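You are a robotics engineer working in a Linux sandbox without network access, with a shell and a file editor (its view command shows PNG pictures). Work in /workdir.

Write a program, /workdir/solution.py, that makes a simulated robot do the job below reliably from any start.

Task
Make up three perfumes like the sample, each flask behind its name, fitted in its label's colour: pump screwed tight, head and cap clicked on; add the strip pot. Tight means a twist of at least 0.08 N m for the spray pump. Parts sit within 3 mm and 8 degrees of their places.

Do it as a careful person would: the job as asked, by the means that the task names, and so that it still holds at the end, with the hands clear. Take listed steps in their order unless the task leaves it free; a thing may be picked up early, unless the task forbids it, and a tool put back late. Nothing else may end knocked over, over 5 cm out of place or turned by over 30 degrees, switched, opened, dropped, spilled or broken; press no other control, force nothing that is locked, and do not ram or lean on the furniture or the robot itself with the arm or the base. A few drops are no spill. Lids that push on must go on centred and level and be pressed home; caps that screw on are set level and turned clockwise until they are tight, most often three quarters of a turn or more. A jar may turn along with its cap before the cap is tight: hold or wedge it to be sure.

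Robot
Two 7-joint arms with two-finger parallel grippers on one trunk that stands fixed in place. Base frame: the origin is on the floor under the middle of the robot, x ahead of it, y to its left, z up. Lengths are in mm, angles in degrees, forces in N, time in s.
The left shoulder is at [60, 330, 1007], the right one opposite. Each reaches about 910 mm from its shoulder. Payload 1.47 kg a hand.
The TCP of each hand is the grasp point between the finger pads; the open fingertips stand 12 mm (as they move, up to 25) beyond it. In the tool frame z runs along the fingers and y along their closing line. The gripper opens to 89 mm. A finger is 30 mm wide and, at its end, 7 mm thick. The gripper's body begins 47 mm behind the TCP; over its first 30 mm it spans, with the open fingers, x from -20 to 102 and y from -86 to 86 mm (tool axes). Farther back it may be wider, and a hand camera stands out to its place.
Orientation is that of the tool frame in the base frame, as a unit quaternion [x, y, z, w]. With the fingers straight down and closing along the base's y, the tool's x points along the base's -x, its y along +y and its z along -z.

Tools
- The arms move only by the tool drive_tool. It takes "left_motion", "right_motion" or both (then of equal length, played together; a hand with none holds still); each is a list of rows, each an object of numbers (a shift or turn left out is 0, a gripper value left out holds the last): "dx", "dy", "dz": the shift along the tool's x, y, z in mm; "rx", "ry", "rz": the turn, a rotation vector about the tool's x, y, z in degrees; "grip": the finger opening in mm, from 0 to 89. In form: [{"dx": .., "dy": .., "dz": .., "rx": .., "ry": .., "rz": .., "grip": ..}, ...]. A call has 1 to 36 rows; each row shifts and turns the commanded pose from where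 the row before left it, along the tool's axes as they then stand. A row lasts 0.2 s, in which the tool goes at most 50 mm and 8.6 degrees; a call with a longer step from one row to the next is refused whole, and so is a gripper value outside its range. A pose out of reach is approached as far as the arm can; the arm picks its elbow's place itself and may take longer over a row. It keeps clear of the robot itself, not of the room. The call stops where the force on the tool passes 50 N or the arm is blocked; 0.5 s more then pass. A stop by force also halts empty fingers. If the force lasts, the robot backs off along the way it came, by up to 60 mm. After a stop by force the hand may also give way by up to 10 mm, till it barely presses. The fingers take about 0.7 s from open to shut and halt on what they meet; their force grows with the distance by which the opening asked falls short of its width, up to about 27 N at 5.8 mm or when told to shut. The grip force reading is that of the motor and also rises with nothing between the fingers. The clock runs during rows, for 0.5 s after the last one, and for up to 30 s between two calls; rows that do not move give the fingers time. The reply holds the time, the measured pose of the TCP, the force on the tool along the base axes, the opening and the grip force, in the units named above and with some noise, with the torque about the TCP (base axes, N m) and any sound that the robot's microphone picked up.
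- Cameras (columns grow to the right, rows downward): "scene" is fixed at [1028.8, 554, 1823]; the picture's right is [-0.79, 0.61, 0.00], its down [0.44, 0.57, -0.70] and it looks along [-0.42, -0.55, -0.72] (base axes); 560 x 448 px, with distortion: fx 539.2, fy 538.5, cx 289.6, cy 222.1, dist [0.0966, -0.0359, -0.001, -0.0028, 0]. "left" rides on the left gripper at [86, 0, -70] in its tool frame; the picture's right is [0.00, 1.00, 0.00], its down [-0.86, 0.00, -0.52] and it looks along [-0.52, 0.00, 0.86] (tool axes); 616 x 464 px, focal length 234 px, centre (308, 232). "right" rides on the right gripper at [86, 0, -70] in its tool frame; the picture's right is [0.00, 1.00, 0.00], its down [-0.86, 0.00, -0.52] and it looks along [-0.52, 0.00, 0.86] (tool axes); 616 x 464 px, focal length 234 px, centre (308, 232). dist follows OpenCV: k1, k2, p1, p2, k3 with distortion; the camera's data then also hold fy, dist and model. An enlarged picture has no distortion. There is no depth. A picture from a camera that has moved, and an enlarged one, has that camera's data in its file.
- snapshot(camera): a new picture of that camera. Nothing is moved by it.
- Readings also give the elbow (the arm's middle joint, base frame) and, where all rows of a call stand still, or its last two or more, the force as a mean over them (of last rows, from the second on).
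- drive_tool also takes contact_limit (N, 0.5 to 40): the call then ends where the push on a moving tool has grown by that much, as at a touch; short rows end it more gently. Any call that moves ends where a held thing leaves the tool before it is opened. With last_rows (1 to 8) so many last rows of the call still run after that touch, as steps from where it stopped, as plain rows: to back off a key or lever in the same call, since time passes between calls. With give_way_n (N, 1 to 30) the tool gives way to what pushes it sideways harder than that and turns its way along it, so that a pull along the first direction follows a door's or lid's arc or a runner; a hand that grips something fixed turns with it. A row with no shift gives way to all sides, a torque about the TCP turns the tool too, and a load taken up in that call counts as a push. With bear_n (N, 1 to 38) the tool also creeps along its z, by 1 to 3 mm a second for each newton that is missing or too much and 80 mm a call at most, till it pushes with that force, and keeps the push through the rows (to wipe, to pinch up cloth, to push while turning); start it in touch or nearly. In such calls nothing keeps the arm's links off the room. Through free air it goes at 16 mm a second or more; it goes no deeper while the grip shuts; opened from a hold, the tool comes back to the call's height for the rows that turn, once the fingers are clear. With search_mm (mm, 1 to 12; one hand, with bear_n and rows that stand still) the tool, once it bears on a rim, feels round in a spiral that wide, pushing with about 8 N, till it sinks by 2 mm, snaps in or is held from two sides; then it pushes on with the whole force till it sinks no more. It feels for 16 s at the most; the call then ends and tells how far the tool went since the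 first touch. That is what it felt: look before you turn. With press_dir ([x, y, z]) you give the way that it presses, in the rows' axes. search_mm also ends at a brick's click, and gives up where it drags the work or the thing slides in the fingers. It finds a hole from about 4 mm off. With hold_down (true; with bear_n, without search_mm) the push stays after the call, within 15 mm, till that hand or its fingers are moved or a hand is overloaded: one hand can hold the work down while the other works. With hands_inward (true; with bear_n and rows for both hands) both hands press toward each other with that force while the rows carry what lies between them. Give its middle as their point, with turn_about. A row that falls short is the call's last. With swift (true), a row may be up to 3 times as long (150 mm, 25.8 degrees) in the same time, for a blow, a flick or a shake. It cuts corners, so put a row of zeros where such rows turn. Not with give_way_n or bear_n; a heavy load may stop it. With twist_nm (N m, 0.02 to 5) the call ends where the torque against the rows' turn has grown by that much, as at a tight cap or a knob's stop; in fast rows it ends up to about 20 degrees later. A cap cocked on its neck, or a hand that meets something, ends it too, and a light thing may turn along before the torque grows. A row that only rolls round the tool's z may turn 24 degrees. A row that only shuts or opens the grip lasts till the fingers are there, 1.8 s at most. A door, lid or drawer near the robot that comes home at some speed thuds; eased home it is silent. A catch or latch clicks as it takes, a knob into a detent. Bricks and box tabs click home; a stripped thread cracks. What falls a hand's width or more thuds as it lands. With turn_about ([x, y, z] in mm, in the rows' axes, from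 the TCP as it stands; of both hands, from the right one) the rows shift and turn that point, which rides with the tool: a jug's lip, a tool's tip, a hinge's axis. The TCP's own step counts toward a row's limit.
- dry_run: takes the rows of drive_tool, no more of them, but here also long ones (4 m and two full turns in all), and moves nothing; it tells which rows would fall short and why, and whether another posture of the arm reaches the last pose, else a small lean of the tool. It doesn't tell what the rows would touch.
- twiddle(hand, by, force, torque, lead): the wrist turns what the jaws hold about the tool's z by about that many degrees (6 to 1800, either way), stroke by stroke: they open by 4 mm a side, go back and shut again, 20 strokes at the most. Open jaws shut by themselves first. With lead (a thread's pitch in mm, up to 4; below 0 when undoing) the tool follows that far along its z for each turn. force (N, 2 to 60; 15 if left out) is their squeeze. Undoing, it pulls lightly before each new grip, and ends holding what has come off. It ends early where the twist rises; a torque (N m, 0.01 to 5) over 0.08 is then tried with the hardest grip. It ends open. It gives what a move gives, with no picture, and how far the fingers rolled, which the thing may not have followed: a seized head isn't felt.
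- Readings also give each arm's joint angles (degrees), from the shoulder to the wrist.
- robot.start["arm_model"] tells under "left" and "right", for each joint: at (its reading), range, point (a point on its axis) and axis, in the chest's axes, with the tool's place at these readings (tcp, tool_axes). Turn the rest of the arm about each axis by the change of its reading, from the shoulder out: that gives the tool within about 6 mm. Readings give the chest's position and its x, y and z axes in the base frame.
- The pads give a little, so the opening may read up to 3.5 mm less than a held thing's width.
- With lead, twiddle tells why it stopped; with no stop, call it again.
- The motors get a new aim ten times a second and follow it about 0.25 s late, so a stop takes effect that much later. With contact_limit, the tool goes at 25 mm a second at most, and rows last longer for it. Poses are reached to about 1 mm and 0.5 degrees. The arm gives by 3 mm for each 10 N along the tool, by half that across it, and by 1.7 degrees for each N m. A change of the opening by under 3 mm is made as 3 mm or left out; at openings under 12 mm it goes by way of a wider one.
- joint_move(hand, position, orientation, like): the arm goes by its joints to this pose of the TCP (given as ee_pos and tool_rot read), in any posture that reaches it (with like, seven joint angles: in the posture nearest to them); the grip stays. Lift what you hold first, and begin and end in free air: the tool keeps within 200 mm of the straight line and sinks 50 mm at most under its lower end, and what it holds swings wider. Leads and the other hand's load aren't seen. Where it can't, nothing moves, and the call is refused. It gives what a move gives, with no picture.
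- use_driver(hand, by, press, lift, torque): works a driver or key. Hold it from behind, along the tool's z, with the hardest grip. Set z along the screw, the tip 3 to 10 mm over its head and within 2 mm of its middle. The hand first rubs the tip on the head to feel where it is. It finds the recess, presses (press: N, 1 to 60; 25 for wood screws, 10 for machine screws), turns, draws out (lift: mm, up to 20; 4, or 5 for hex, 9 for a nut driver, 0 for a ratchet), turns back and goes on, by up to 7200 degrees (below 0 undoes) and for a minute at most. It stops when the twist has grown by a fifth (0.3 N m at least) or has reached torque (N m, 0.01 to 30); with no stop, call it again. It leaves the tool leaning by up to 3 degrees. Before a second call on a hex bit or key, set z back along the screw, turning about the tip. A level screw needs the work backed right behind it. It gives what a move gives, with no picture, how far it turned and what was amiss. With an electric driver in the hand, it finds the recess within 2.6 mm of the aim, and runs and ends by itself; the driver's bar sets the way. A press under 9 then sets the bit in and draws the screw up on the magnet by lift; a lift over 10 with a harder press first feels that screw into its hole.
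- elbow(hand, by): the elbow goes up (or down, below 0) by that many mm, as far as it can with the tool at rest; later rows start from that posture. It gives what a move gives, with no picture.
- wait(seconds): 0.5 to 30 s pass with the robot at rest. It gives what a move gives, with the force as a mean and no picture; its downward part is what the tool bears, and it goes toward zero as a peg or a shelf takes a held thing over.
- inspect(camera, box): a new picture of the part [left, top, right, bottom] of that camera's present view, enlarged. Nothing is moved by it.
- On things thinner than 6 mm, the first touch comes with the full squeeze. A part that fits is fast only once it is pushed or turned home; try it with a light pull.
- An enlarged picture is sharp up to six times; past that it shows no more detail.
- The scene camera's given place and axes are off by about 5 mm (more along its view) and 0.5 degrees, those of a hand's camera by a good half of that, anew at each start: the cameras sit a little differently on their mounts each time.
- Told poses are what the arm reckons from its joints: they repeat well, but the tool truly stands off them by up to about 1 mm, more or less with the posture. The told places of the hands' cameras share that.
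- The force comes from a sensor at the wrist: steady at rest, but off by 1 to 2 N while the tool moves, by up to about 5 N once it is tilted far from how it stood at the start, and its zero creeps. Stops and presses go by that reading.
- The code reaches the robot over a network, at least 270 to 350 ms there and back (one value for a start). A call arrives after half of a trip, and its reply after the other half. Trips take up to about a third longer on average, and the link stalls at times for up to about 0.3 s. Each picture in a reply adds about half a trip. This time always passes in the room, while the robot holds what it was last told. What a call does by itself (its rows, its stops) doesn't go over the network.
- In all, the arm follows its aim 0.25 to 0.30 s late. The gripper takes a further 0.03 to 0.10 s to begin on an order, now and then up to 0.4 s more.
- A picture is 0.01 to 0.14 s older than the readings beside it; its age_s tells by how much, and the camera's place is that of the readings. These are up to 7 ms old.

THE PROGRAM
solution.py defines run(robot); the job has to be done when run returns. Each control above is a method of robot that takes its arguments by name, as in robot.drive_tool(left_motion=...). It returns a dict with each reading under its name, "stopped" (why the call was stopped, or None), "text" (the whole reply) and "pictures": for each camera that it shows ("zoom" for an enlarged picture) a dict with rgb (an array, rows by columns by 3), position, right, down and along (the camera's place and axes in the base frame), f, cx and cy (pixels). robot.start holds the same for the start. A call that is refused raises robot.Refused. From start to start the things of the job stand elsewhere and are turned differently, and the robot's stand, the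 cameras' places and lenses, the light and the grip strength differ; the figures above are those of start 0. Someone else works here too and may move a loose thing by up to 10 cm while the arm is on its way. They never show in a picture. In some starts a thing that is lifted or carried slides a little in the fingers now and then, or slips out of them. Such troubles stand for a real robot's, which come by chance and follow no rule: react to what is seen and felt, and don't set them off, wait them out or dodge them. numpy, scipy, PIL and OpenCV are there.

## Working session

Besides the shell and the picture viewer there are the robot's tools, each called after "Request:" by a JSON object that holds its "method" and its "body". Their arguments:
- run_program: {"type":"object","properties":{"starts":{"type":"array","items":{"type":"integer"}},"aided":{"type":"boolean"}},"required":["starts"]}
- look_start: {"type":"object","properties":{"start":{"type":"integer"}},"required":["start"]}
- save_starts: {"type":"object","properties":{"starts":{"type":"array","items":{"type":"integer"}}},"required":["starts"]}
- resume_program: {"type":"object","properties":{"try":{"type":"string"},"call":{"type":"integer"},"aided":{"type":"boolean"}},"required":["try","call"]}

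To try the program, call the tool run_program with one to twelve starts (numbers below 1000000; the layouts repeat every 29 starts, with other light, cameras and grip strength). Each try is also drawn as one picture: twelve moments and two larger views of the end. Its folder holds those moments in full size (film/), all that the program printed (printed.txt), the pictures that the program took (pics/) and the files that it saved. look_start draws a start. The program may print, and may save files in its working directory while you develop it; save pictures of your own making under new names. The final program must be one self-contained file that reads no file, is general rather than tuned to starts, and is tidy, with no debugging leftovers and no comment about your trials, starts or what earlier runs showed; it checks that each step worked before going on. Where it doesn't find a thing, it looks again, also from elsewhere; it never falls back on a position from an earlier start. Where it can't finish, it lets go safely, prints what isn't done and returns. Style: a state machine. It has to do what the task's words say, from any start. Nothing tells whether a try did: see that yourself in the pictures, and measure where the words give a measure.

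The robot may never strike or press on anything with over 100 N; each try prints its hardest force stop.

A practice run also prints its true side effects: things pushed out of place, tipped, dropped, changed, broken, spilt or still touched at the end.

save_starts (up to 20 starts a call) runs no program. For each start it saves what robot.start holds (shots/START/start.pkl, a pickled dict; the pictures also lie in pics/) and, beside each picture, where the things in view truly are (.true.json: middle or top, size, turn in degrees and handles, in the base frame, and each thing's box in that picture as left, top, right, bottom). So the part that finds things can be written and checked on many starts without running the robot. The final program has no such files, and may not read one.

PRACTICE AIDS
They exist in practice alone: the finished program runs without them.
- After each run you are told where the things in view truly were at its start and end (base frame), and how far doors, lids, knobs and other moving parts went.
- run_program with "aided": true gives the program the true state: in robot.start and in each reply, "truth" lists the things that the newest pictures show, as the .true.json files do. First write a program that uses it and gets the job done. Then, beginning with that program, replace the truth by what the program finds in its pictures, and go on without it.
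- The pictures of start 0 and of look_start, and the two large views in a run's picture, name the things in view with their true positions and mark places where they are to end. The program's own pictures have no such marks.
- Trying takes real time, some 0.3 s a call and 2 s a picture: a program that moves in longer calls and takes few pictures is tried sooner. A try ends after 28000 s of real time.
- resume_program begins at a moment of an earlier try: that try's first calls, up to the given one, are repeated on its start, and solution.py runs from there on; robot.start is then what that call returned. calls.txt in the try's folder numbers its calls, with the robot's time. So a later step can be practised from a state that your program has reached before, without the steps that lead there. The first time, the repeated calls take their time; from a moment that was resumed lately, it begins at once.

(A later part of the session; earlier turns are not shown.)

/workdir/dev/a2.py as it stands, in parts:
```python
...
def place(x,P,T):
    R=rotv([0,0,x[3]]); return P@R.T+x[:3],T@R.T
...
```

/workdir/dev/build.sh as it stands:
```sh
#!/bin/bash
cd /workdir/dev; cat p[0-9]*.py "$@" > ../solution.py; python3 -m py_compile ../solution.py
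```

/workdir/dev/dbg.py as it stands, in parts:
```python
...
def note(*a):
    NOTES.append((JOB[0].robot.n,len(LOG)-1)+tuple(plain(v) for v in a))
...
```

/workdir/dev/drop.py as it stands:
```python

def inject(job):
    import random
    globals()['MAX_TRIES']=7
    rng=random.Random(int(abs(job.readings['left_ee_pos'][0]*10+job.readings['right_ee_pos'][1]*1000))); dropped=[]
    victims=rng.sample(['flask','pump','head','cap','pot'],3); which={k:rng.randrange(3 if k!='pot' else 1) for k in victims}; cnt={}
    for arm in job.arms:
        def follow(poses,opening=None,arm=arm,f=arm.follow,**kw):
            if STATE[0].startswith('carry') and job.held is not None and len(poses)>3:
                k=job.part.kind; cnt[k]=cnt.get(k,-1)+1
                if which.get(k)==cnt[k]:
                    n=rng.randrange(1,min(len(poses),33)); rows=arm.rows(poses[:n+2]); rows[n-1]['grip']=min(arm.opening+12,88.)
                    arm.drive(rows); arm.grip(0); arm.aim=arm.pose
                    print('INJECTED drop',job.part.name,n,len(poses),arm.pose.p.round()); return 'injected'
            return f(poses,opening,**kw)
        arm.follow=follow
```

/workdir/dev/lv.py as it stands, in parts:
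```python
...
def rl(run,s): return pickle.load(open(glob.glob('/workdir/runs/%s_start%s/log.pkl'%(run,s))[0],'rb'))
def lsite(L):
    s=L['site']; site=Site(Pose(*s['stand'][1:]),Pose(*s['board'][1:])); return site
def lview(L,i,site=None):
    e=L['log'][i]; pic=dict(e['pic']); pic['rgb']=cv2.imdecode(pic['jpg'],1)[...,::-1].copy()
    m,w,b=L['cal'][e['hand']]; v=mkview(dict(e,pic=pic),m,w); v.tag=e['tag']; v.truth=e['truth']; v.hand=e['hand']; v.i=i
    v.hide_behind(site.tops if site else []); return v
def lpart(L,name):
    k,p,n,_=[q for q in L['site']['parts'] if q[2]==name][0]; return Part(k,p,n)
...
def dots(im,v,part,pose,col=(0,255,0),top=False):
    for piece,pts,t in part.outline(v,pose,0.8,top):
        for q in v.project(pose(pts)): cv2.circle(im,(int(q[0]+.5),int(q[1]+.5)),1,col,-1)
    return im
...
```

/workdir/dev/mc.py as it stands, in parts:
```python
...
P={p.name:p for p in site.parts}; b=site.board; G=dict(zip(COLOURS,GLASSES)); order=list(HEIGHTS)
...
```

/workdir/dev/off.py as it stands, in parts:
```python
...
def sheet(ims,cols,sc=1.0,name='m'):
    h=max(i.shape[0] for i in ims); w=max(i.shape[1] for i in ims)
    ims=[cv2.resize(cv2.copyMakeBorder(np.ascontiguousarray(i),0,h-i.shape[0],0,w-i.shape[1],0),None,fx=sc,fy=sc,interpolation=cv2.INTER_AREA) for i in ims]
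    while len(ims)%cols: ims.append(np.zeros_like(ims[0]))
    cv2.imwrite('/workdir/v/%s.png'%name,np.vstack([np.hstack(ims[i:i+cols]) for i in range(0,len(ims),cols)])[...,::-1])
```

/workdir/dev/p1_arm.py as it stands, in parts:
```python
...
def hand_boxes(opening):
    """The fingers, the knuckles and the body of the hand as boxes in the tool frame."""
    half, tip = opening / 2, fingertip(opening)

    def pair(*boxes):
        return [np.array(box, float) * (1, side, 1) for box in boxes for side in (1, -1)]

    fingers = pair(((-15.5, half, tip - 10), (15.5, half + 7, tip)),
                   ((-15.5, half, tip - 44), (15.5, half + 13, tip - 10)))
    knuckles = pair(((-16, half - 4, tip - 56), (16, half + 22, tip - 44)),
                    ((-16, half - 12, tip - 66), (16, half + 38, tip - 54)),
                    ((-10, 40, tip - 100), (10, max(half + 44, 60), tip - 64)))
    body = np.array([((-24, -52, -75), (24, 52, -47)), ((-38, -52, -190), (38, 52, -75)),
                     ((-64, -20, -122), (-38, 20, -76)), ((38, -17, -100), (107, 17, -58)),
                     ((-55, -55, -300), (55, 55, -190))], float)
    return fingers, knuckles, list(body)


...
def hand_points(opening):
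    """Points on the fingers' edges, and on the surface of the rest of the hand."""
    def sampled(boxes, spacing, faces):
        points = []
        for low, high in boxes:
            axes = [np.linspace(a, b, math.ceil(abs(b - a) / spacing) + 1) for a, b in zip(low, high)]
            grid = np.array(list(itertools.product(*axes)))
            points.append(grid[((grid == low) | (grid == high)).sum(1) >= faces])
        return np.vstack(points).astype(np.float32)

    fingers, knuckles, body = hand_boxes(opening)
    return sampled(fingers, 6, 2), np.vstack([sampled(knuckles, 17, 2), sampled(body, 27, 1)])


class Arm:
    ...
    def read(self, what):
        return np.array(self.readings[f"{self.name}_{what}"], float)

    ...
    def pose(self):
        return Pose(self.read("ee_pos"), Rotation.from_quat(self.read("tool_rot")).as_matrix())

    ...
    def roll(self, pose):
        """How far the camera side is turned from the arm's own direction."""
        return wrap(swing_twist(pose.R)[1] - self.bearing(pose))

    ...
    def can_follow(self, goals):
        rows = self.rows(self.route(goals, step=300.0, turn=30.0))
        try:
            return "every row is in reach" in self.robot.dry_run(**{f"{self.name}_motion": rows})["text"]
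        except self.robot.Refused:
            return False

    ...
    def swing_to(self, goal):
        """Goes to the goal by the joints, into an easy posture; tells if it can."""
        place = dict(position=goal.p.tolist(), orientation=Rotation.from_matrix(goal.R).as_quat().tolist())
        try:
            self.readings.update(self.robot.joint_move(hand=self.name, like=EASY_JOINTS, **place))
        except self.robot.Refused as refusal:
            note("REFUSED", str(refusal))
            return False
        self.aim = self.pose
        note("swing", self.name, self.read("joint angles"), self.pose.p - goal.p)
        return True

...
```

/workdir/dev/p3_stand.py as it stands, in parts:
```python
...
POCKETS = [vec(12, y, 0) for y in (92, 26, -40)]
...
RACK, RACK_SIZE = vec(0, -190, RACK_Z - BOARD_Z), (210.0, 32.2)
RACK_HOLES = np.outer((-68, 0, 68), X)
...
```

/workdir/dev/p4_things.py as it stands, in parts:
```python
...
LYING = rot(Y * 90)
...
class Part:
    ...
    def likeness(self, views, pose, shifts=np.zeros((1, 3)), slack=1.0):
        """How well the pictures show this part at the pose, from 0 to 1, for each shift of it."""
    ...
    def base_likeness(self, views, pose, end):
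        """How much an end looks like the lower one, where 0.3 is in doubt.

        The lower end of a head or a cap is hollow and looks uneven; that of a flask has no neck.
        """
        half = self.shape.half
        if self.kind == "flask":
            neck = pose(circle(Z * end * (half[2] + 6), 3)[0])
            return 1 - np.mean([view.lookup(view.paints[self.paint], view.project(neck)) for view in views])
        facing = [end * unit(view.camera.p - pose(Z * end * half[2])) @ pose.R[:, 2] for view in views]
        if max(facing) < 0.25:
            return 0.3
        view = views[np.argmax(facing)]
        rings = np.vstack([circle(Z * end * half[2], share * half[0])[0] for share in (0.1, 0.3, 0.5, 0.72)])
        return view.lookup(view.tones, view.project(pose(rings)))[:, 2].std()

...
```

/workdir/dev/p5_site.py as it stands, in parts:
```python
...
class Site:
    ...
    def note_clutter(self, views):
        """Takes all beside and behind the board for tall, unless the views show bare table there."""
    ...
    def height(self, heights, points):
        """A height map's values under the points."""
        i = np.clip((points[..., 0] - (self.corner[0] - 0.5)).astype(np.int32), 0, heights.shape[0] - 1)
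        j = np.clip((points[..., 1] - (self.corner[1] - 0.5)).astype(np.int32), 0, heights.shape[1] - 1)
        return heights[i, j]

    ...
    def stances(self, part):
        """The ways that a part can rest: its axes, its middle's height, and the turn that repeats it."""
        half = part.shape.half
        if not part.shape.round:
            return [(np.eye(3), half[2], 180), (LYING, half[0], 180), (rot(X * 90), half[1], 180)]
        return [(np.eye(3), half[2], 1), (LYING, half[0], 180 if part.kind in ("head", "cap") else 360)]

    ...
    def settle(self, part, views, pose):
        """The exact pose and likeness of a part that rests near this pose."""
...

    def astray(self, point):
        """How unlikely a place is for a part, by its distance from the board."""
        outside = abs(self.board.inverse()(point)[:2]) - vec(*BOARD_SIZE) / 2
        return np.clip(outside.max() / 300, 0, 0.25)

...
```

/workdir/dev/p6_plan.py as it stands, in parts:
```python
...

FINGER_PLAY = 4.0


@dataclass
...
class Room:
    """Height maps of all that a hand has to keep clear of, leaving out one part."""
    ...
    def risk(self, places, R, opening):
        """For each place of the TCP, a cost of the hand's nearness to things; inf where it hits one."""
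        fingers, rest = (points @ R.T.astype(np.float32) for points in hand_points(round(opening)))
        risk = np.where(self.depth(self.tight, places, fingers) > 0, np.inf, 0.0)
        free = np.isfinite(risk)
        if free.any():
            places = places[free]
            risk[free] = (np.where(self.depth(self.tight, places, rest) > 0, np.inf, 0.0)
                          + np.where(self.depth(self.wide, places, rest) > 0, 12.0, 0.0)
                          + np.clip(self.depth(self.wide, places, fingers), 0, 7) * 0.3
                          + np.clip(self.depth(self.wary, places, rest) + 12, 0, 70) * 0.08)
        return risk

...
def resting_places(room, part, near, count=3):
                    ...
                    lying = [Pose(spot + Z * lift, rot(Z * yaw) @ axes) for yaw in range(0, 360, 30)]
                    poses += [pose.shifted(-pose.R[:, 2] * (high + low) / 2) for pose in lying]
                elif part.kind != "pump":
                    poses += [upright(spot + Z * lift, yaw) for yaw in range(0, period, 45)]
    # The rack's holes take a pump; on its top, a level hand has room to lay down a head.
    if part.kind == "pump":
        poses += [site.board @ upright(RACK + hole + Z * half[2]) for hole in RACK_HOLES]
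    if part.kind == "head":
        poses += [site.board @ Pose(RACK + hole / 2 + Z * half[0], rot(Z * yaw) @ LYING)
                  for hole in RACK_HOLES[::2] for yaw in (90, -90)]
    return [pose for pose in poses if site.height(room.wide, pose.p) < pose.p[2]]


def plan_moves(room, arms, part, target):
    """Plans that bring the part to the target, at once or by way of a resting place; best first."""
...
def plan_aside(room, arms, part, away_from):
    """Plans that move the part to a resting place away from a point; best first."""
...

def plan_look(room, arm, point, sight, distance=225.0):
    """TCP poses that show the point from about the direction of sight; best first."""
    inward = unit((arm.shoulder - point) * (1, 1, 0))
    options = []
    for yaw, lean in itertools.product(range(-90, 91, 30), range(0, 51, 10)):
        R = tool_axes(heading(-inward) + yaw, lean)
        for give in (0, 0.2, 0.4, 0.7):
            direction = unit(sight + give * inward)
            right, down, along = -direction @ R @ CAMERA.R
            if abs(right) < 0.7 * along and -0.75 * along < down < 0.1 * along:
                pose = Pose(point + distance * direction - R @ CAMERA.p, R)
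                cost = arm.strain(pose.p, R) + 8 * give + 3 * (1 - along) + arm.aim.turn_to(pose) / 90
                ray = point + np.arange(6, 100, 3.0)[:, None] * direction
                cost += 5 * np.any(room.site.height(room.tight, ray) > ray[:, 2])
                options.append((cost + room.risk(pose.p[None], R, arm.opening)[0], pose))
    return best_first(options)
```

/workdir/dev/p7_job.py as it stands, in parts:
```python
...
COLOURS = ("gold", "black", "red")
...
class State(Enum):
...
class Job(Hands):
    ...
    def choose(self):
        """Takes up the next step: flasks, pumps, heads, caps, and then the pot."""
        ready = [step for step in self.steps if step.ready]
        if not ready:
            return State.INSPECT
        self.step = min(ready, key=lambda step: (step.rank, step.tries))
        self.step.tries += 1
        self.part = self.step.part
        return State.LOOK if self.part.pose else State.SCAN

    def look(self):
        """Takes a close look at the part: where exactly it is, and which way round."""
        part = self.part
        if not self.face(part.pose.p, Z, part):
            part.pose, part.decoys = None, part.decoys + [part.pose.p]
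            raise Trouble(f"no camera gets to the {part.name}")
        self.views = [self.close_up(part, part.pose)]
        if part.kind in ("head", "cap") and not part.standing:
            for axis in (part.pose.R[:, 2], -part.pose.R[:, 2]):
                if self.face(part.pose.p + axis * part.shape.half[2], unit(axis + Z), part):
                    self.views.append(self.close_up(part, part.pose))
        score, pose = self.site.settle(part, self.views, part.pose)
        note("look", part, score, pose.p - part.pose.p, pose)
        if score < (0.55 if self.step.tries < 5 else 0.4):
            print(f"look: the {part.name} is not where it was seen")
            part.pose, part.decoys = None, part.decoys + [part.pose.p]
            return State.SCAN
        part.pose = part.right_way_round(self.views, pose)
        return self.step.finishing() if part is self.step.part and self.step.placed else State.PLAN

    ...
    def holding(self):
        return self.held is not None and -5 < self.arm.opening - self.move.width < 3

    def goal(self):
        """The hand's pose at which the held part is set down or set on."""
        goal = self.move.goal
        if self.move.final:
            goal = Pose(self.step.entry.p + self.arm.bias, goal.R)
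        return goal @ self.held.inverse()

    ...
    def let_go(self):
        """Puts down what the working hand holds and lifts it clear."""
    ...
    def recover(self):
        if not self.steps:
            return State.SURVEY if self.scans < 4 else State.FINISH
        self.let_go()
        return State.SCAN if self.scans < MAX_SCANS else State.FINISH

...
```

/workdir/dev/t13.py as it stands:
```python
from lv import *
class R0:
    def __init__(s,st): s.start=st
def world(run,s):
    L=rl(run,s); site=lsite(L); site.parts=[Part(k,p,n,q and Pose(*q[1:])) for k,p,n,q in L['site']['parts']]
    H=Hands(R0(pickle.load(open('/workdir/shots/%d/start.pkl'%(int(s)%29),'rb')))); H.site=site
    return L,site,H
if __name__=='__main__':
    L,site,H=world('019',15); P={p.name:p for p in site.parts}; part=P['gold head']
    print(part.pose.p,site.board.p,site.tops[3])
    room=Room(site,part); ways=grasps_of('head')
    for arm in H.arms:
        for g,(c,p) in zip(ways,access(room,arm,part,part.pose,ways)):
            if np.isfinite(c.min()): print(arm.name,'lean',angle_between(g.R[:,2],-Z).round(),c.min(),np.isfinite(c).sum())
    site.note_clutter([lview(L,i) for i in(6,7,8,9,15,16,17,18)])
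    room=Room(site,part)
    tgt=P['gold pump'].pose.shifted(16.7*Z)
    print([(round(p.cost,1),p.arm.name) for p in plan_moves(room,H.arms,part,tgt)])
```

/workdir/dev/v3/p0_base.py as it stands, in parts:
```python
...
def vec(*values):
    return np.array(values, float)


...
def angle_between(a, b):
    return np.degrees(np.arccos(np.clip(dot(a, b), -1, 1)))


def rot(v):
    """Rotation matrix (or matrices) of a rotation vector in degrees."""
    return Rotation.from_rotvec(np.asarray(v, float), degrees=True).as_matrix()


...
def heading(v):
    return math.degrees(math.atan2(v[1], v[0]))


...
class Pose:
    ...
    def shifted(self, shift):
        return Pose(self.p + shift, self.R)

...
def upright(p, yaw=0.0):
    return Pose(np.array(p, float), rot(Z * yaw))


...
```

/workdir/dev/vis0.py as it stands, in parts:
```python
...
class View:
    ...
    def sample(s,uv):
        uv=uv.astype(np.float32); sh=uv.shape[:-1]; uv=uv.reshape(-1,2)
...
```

```bash
cd /workdir/dev; mkdir -p v41; cp p[0-9]*.py v41/; python3 - <<'E'
import re
def sub(f,a,b,n=1):
    s=open(f).read(); assert s.count(a)>=1,(f,a); open(f,'w').write(s.replace(a,b,n))
# denser hand
sub('p1_arm.py','''    return sampled(fingers, 6, 2), np.vstack([sampled(knuckles, 17, 2), sampled(body, 27, 1)])''',
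'''    rest = [sampled(knuckles, 13, 2), sampled(body[:3], 13, 1), sampled(body[3:], 24, 1)]
    return sampled(fingers, 6, 2), np.vstack(rest)''')
sub('p1_arm.py','''    body = np.array([((-24, -52, -75), (24, 52, -47)), ((-38, -52, -190), (38, 52, -75)),
                     ((-64, -20, -122), (-38, 20, -76)), ((38, -17, -100), (107, 17, -58)),
                     ((-55, -55, -300), (55, 55, -190))], float)''',
'''    body = np.array([((-24, -52, -75), (24, 52, -47)), ((-64, -20, -122), (-38, 20, -76)),
                     ((38, -17, -100), (107, 17, -58)), ((-38, -52, -190), (38, 52, -75)),
                     ((-55, -55, -300), (55, 55, -190))], float)''')
sub('p1_arm.py','''        except self.robot.Refused as refusal:
            note("REFUSED", str(refusal))
''','''        except self.robot.Refused:
''')
# looks keep a wide berth
sub('p6_plan.py','FINGER_PLAY = 4.0\n','FINGER_PLAY = 4.0\nCLOSE_SHAVE = 12.0\n')
sub('p6_plan.py','rest) > 0, 12.0, 0.0)','rest) > 0, CLOSE_SHAVE, 0.0)')
sub('p6_plan.py','''def plan_look(room, arm, point, sight, distance=225.0):''','''def plan_look(room, arm, point, sight):''')
sub('p6_plan.py','''        for give in (0, 0.2, 0.4, 0.7):
''','''        for give, distance in itertools.product((0, 0.2, 0.4, 0.7), (225, 290)):
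''')
sub('p6_plan.py','''                cost += 5 * np.any(room.site.height(room.tight, ray) > ray[:, 2])
                options.append((cost + room.risk(pose.p[None], R, arm.opening)[0], pose))
''','''                cost += 5 * np.any(room.site.height(room.tight, ray) > ray[:, 2]) + distance / 20
                risk = room.risk(pose.p[None], R, arm.opening)[0]
                options.append((cost + (risk if risk < CLOSE_SHAVE else np.inf), pose))
''')
# ends
sub('p4_things.py','''"""How much an end looks like the lower one, where 0.3 is in doubt.
''','''"""How much an end looks like the lower one; one that is out of sight gets a middling value.
''')
sub('p4_things.py','''            return 0.3
''','''            return 0.15 if abs(pose.R[2, 2]) > 0.7 else 0.3
''')
# stance
sub('p5_site.py','''    def astray(self''','''    def stance_at(self, part, views, pose):
        """This pose, unless the pictures clearly show the part resting another way at that place."""
        score = self.settle(part, views, pose)[0]
        if score > 0.9:
            return pose
        foot = vec(*pose.p[:2], self.height(self.ground, pose.p))
        others = [self.settle(part, views, Pose(foot + Z * lift, rot(Z * yaw) @ axes))
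                  for axes, lift, period in self.stances(part) for yaw in range(0, period, 30)]
        return max([(score + 0.1, pose)] + others, key=lambda offer: offer[0])[1]

    def astray(self''')
sub('p7_job.py','''        if part.kind in ("head", "cap") and not part.standing:
''','''        if part.kind in ("head", "cap"):
            part.pose = self.site.stance_at(part, self.views, part.pose)
        if part.kind in ("head", "cap") and not part.standing:
''')
sub('p7_job.py','''if score < (0.55 if self.step.tries < 5 else 0.4):''','''if score < (0.45 if part.kind == "pump" and self.step.tries > 4 else 0.55):''')
sub('p7_job.py','key=lambda step: (step.rank, step.tries))','key=lambda step: (step.rank, step.tries // 2))')
E
./build.sh; cat > t17.py <<'E'
from t13 import *
import time
print([len(p) for p in hand_points(88)])
for d in sorted(glob.glob('/workdir/runs/02[01]_start*')):
    run,s=d.split('/')[-1].split('_start'); L=rl(run,s); site=lsite(L); out=[]
    for n in L['notes']:
        if n[2]=='look' and n[3].split()[-1] in('head','cap') and n[4]<0.93:
            part=lpart(L,n[3]); pose=Pose(*n[-1][1:]); pose=pose.shifted(-n[5]); i=n[1]
            while L['log'][i-1]['tag']==L['log'][i]['tag']: i-=1
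            v=lview(L,i,site); sc=site.settle(part,[v],pose)[0]
            q=site.stance_at(part,[v],pose)
            if q is not pose: out.append('%s@%d %.2f(%.2f) z%.1f -> %.2f z%.1f turn %.0f'%(n[3],i,n[4],sc,pose.R[2,2],part.likeness([v],q)[0],q.R[2,2],angle_between(pose.R[:,2],q.R[:,2])))
            else: out.append('.')
    print(run,s,out)
E
time python3 t17.py
```

```text
[184, 758]
020 116 []
020 117 []
020 130 []
020 131 ['.']
020 133 ['.']
020 134 []
020 136 ['.']
020 137 ['black cap@53 0.75(0.73) z0.0 -> 0.88 z0.0 turn 2']
020 140 ['.']
020 141 []
020 142 []
020 144 []
021 12 ['red head@68 0.82(0.85) z-0.0 -> 1.00 z1.0 turn 90', 'red head@73 0.84(0.82) z-0.0 -> 1.00 z1.0 turn 90', '.', 'black cap@130 0.29(0.27) z-0.0 -> 0.43 z1.0 turn 90', '.', '.']
021 13 ['.']
021 19 ['.']
021 2 ['.', 'black cap@113 0.81(0.74) z0.0 -> 0.95 z0.0 turn 0', '.', '.', '.', '.', '.', '.']
021 22 ['.', '.', '.', '.', '.']
021 3 ['.', '.']
021 5 []
021 55 []
021 7 ['.']
021 8 ['gold head@85 0.76(0.78) z-0.0 -> 0.94 z1.0 turn 90', 'gold head@85 0.80(0.73) z0.0 -> 0.94 z1.0 turn 90', 'gold head@85 0.87(0.76) z-0.0 -> 0.93 z1.0 turn 90', 'gold head@85 0.87(0.76) z-0.0 -> 0.93 z1.0 turn 90', 'gold head@85 0.88(0.76) z-0.0 -> 0.94 z1.0 turn 90', 'gold head@85 0.84(0.77) z-0.0 -> 0.94 z1.0 turn 90']
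real	0m9.378s
user	0m9.283s
sys	0m0.231s
```

```bash
cd /workdir/dev; cat > t18.py <<'E'
from t13 import *
ims=[]
for run,s,i0 in(('020',137,53),('021',2,113),('021',8,85)):
    L=rl(run,s); site=lsite(L)
    for n in L['notes']:
        if n[2]=='look' and n[1]>=i0:
            part=lpart(L,n[3]); fin=Pose(*n[-1][1:]); pose=fin.shifted(-n[5]); v=lview(L,i0,site)
            a=site.settle(part,[v],pose)[1]; q=site.stance_at(part,[v],pose)
            im=np.clip(v.rgb*1.6,0,255).astype(np.uint8); dots(im,v,part,fin,(255,0,0)); dots(im,v,part,q); ims.append(im)
            vs=[lview(L,i,site) for i in range(i0,n[1]+1)]
            sc,z=site.settle(part,vs,q)
            print(fin.p.round(1),a.p.round(1),q.p.round(1),z.p.round(1),sc,[t for t in (v.truth or []) if n[3].split()[-1] in str(t)][:0]); break
sheet(ims,3,0.7)
E
python3 t18.py
```

```text
[618.1 279.8 782.6] [616.5 279.5 782.4] [617.8 278.6 782.4] [618.1 279.8 782.6] 0.7417624526553683 []
[732.  172.2 782.8] [730.7 172.5 782.6] [731.7 171.6 782.4] [732.1 172.3 782.7] 0.7948458178290005 []
[627.9  62.4 796.6] [628.5  61.5 796.8] [628.5  61.6 796. ] [628.5  61.8 795.9] 0.8749850778018727 []
```

View /workdir/v/m.png

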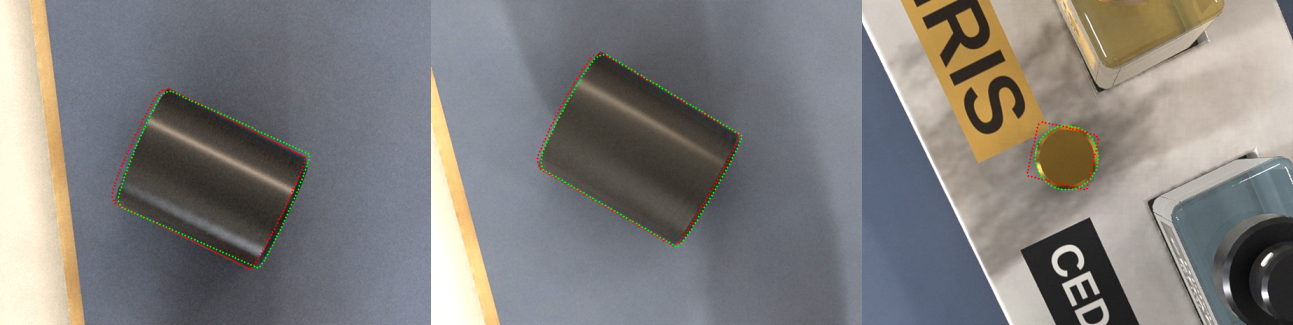

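```bash
cd /workdir/dev; cat mc.py; cat > t19.py <<'E'
from t13 import *
import time
def show(plans):
    f=lambda p,h:'%d/%d'%(angle_between(h.R[:,2],-Z),p.arm.roll(h))
    return ['%s%.1f %s>%s w%d %s z%.1f'%(p.arm.name[0],p.cost,f(p,p.start@p.grasp),f(p,p.goal@p.grasp),p.width,'' if p.final else 'REST',p.goal.R[2,2]) for p in plans[:3]]
L,site,H=world('021',12); P={p.name:p for p in site.parts}; site.note_clutter([lview(L,i) for i in(6,7,8,9,15,16,17,18)])
P['strip pot'].pose=None
for xy in((608,-260),(610,200),(720,250)):
    part=P['black cap']; part.pose=Pose(vec(*xy,786),rot(X*180)); t=time.time()
    print('cap',xy,show(plan_moves(Room(site,part),H.arms,part,site.stand@upright(POCKETS[1]+Z*57))),time.time()-t)
for n in('gold cap','red cap','black cap'): P[n].pose=None
for xy in((608,-260),(610,200),(720,250)):
    part=P['black head']; part.pose=Pose(vec(*xy,774),rot(X*180)); t=time.time()
    print('head',xy,show(plan_moves(Room(site,part),H.arms,part,site.stand@upright(POCKETS[1]+Z*62))),time.time()-t)
L,site,H=world('021',8); P={p.name:p for p in site.parts}; site.note_clutter([lview(L,i) for i in(6,7,8,9,15,16,17,18)])
print({n:p.pose and p.pose.p.round(0).tolist() for n,p in P.items()})
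for n in('gold cap','red cap','black cap','strip pot'): P[n].pose=None
part=P['gold head']; part.pose=upright(vec(628.5,61.6,796)); room=Room(site,part)
print(show(plan_moves(room,H.arms,part,site.stand@upright(POCKETS[0]+Z*62))),show(plan_aside(room,H.arms,part,part.pose.p)))
E
python3 t19.py
```

```text
from t13 import *
run,s,seed,N=sys.argv[1],sys.argv[2],int(sys.argv[3]),int(sys.argv[4])
L,site,H=world(run,s); rng=np.random.default_rng(seed)
site.note_clutter([lview(L,i) for i in(6,7,8,9,15,16,17,18)])
P={p.name:p for p in site.parts}; b=site.board; G=dict(zip(COLOURS,GLASSES)); order=list(HEIGHTS)
home={}; start={}
for k,c in enumerate(COLOURS):
    names=[G[c]+' flask']+[c+' '+n for n in('pump','head','cap')]
    for n,kind,xy,z in zip(names,order,(((0,70,-70)[k],190),((68,-68,0)[k],-190),((-78,-28,22)[k],-255),((70,0,-70)[k],268)),(26,54,6,18)):
        home[n]=[site.stand@upright(POCKETS[k]+Z*h) for h in HEIGHTS[kind]]; start[n]=b@upright(vec(*xy,z))
home['strip pot']=[site.stand@upright(POT_POCKET+Z*11)]*2; start['strip pot']=b@upright(vec(50,-300,25))
names=sorted(home,key=lambda n:order.index(P[n].kind)); res=[]; tot=0
while len(res)<N:
    i=rng.integers(13); part=P[names[i]]
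    for j,n in enumerate(names): P[n].pose=home[n][1] if j<i else start[n]
    t=rng.uniform(); c=start[part.name].p*(1-t)+home[part.name][0].p*t+np.r_[rng.normal(0,30,2),0]
    st=[(a,l) for a,l,_ in site.stances(part)]
    if part.kind=='pump': st=st[1:]
    if part.kind in('head','cap'): st.append((rot(X*180),st[0][1]))
    a,l=st[rng.integers(len(st))]; room=Room(site,part); g=site.height(site.ground,c)
    pose=Pose(vec(*c[:2],g+l),rot(Z*rng.uniform(0,360))@a); pts=pose(part.shape.corners)
    m=np.zeros_like(room.heights); [site.build(m,pose(p.corners)) for p in part.shape.pieces]
    if g<BOARD_Z-1 or (room.heights[m>0]>g+1).any(): continue
    if g>BOARD_Z+1 and (site.height(site.ground,pose(part.shape.pieces[0].corners))<g-1).mean()>0.3: continue
    gap=cv2.distanceTransform((room.heights<=g+1).astype(np.uint8),cv2.DIST_L2,3)[m>0].min(); tot+=1
    if gap>30: continue
    part.pose=pose; t0=time.time()
    pl=plan_moves(room,H.arms,part,home[part.name][part.kind in('head','cap')]); how='direct' if pl and pl[0].final else 'rest'
    if not pl: pl=plan_aside(room,H.arms,part,pose.p); how='aside' if pl else 'NONE'
    res.append(how)
    print(part.name,'up%.0f'%pose.R[2,2],b.inverse()(pose.p).round(),'gap %.0f'%gap,how,'%.0f'%(pl[0].cost if pl else 0),'%.0fs'%(time.time()-t0),flush=True)
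print('TOTAL',tot,{h:res.count(h) for h in set(res)})
cap (608, -260) ['r12.1 60/119>29/69 w28 REST z0.0', 'r13.9 39/-79>50/103 w28 REST z0.0', 'r13.9 60/119>29/-160 w28 REST z0.0'] 9.114230632781982
cap (610, 200) ['l11.5 40/85>50/94 w28 REST z0.0', 'l11.5 60/-113>30/61 w28 REST z0.0', 'r12.0 60/-58>29/69 w28 REST z0.0'] 9.437657356262207
cap (720, 250) ['l11.0 60/-88>30/61 w28 REST z0.0', 'l11.2 60/-88>29/-92 w28 REST z0.0', 'l11.5 60/-88>29/99 w28 REST z0.0'] 8.261022329330444
head (608, -260) ['r39.8 0/81>90/101 w13 REST z0.0', 'r40.1 0/81>90/102 w13 REST z0.0'] 5.196440696716309
head (610, 200) [] 5.437726974487305
head (720, 250) [] 5.102550029754639
{'yellow glass flask': [654.0, 92.0, 802.0], 'blue glass flask': [654.0, 26.0, 802.0], 'pink glass flask': [654.0, -40.0, 802.0], 'gold pump': [654.0, 92.0, 835.0], 'black pump': [654.0, 26.0, 835.0], 'red pump': [654.0, -40.0, 835.0], 'gold head': [628.0, 63.0, 796.0], 'black head': [654.0, 26.0, 852.0], 'red head': [654.0, -40.0, 852.0], 'gold cap': [735.0, 268.0, 786.0], 'black cap': [654.0, 26.0, 847.0], 'red cap': [654.0, -40.0, 847.0], 'strip pot': [654.0, -102.0, 801.0], 'sample': [753.0, 32.0, 800.0]}
['l4.0 0/25>0/-54 w13  z1.0', 'l20.7 9/23>10/78 w13  z1.0', 'r40.7 80/-52>80/-86 w13  z1.0'] ['l4.1 0/25>0/15 w13 REST z1.0', 'l4.1 0/25>0/44 w13 REST z1.0', 'l4.1 0/25>0/4 w13 REST z1.0']
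```

```bash
cd /workdir/dev; python3 - <<'E'
def sub(f,a,b,n=1):
    s=open(f).read(); assert s.count(a)>=1,(f,a); open(f,'w').write(s.replace(a,b,n))
sub('p6_plan.py','''        poses += [site.board @ Pose(RACK + hole / 2 + Z * half[0], rot(Z * yaw) @ LYING)
                  for hole in RACK_HOLES[::2] for yaw in (90, -90)]
''','''        poses += [site.board @ Pose(RACK + vec(x, 0, half[0]), rot(Z * yaw) @ LYING)
                  for x in (-90, -34) for yaw in range(0, 360, 30)]
''')
E
./build.sh; cat > t20.py <<'E'
from t13 import *
import time
def show(plans):
    f=lambda p,h:'%d/%d'%(angle_between(h.R[:,2],-Z),p.arm.roll(h))
    return ['%s%.1f %s>%s w%d %s z%.1f x%d y%d'%(p.arm.name[0],p.cost,f(p,p.start@p.grasp),f(p,p.goal@p.grasp),p.width,'' if p.final else 'REST',p.goal.R[2,2],p.goal.p[0],heading(p.goal.R[:,2])) for p in plans[:3]]
for s in(12,2,5,3):
  L,site,H=world('021',s); P={p.name:p for p in site.parts}; site.note_clutter([lview(L,i) for i in(6,7,8,9,15,16,17,18)])
  for n in('gold cap','red cap','black cap','strip pot'): P[n].pose=None
  for k,c in enumerate(COLOURS): P[c+' pump'].pose=site.stand@upright(POCKETS[k]+Z*45.3)
  print(s,site.board.p)
  for xy in((-50,-260),(-50,200),(50,160),(-90,0)):
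    for R,z in((rot(X*180),6),(rot(Z*40)@LYING,6.9)):
      part=P['black head']; part.pose=site.board@Pose(vec(*xy,z),R); t=time.time()
      print(' ',xy,z,show(plan_moves(Room(site,part),H.arms,part,site.stand@upright(POCKETS[1]+Z*62)))[:2],round(time.time()-t))
E
python3 t20.py
```

```text
12 [664.48   0.04 768.  ]
  (-50, -260) 6 ['r32.8 0/-66>89/-104 w13 REST z-0.0 x574 y-60', 'r32.8 0/-66>90/104 w13 REST z0.0 x574 y89'] 7
  (-50, -260) 6.9 ['r10.8 0/33>0/-75 w13 REST z-0.0 x574 y-60', 'r10.8 0/33>0/75 w13 REST z0.0 x574 y89'] 7
  (-50, 200) 6 ['l32.4 0/-31>89/64 w13 REST z-0.0 x574 y0'] 7
  (-50, 200) 6.9 ['l14.0 20/60>19/-16 w13 REST z-0.0 x574 y-60', 'r14.4 20/-4>20/83 w13 REST z0.0 x574 y89'] 7
  (50, 160) 6 ['l32.6 0/-29>89/64 w13 REST z-0.0 x574 y0'] 7
  (50, 160) 6.9 ['l16.0 10/57>9/-15 w13 REST z-0.0 x574 y-60', 'l21.4 0/54>0/15 w13 REST z0.0 x599 y0'] 7
  (-90, 0) 6 ['l32.9 0/-116>89/64 w13 REST z-0.0 x574 y0', 'r33.2 0/116>89/-104 w13 REST z-0.0 x574 y-60'] 7
  (-90, 0) 6.9 ['r14.3 0/7>0/-76 w13 REST z-0.0 x574 y-60', 'r14.3 0/7>0/75 w13 REST z0.0 x574 y89'] 7
2 [ 714.99 -100.97  768.  ]
  (-50, -260) 6 ['r31.9 0/-26>89/112 w13 REST z-0.0 x625 y90', 'r42.0 0/-26>89/110 w13 REST z-0.0 x681 y90'] 7
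  (-50, -260) 6.9 ['r10.4 0/43>0/-94 w13 REST z0.0 x681 y-89', 'r10.7 0/43>0/86 w13 REST z-0.0 x625 y90'] 7
  (-50, 200) 6 [] 7
  (-50, 200) 6.9 ['r13.9 19/5>20/-101 w13 REST z0.0 x681 y-89', 'r14.1 19/5>19/94 w13 REST z-0.0 x625 y90'] 6
  (50, 160) 6 [] 7
  (50, 160) 6.9 ['l34.7 24/-32>0/-65 w12 REST z0.0 x649 y0', 'l34.7 24/-32>0/-6 w12 REST z0.0 x649 y59'] 6
  (-90, 0) 6 ['r32.8 0/127>89/112 w13 REST z-0.0 x625 y90', 'r42.9 0/127>89/110 w13 REST z-0.0 x681 y90'] 6
  (-90, 0) 6.9 ['r13.6 0/18>0/-94 w13 REST z0.0 x681 y-89', 'r14.0 0/18>0/86 w13 REST z-0.0 x625 y90'] 6
5 [615.1   -0.94 768.  ]
  (-50, -260) 6 ['r31.7 0/65>89/128 w13 REST z-0.0 x525 y119', 'r32.6 0/65>90/-108 w13 REST z0.0 x525 y-60'] 8
  (-50, -260) 6.9 ['r10.2 0/32>0/-105 w13 REST z0.0 x581 y-90', 'r10.3 0/32>0/-75 w13 REST z0.0 x581 y-60'] 7
  (-50, 200) 6 ['l32.2 0/73>89/69 w13 REST z-0.0 x525 y0'] 8
  (-50, 200) 6.9 ['l11.4 9/58>10/-12 w13 REST z0.0 x525 y-60', 'l11.6 9/58>10/-44 w13 REST z0.0 x525 y-90'] 8
  (50, 160) 6 ['l32.2 0/74>89/69 w13 REST z-0.0 x525 y0'] 8
  (50, 160) 6.9 ['l11.5 9/58>10/-12 w13 REST z0.0 x525 y-60', 'l11.7 9/58>10/-44 w13 REST z0.0 x525 y-90'] 8
  (-90, 0) 6 ['r32.1 0/113>89/128 w13 REST z-0.0 x525 y119', 'l32.5 0/-113>89/69 w13 REST z-0.0 x525 y0'] 8
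  (-90, 0) 6.9 ['r13.5 0/4>0/-105 w13 REST z0.0 x581 y-90', 'r13.5 0/4>0/-75 w13 REST z0.0 x581 y-60'] 8
3 [664.68   0.32 768.  ]
  (-50, -260) 6 ['r33.3 0/81>90/103 w13 REST z0.0 x573 y89', 'r35.5 0/81>89/-104 w13 REST z-0.0 x573 y-60'] 7
  (-50, -260) 6.9 ['r11.2 0/32>0/75 w13 REST z0.0 x573 y89', 'r11.4 0/32>0/106 w13 REST z0.0 x629 y119'] 7
  (-50, 200) 6 ['l32.5 0/-75>89/64 w13 REST z-0.0 x573 y0'] 7
  (-50, 200) 6.9 ['l14.9 20/60>19/-50 w13 REST z-0.0 x573 y-90', 'r15.0 20/-4>20/83 w13 REST z0.0 x573 y89'] 7
  (50, 160) 6 ['l32.8 0/-30>89/64 w13 REST z-0.0 x573 y0'] 7
  (50, 160) 6.9 ['l18.4 10/57>9/-15 w13 REST z-0.0 x573 y-60', 'l22.1 0/53>89/80 w13  z1.0 x654 y0'] 7
  (-90, 0) 6 ['l33.0 0/-116>89/64 w13 REST z-0.0 x573 y0', 'r33.7 0/115>90/103 w13 REST z0.0 x573 y89'] 7
  (-90, 0) 6.9 ['r14.4 0/7>0/75 w13 REST z0.0 x573 y89', 'r14.7 0/7>0/106 w13 REST z0.0 x629 y119'] 7
```

```bash
cd /workdir/dev; python3 - <<'E'
def sub(f,a,b,n=1):
    s=open(f).read(); assert s.count(a)>=1,(f,a); open(f,'w').write(s.replace(a,b,n))
sub('p7_job.py','key=lambda step: (step.rank, step.tries // 2))','key=lambda step: (step.rank, step.tries))')
sub('p7_job.py','''        self.let_go()
        return State.SCAN if''','''        if self.held is not None and not self.holding():
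            # A part that has slipped keeps its turn, since it may now lie in the way of the others.
            self.step.tries -= 1
        self.let_go()
        return State.SCAN if''')
sub('drop.py',"""victims=rng.sample(['flask','pump','head','cap','pot'],3); which={k:rng.randrange(3 if k!='pot' else 1) for k in victims}; cnt={}""",
"""which={'head':rng.sample(range(4),2),rng.choice(['cap','cap','flask','pump']):[rng.randrange(3)]}; cnt={}""")
sub('drop.py',"if which.get(k)==cnt[k]:","if cnt[k] in which.get(k,[]):")
sub('drop.py',"globals()['MAX_TRIES']=7","globals()['MAX_TRIES']=6")
E
./build.sh dbg.py drop.py
```

```text
(no output)
```

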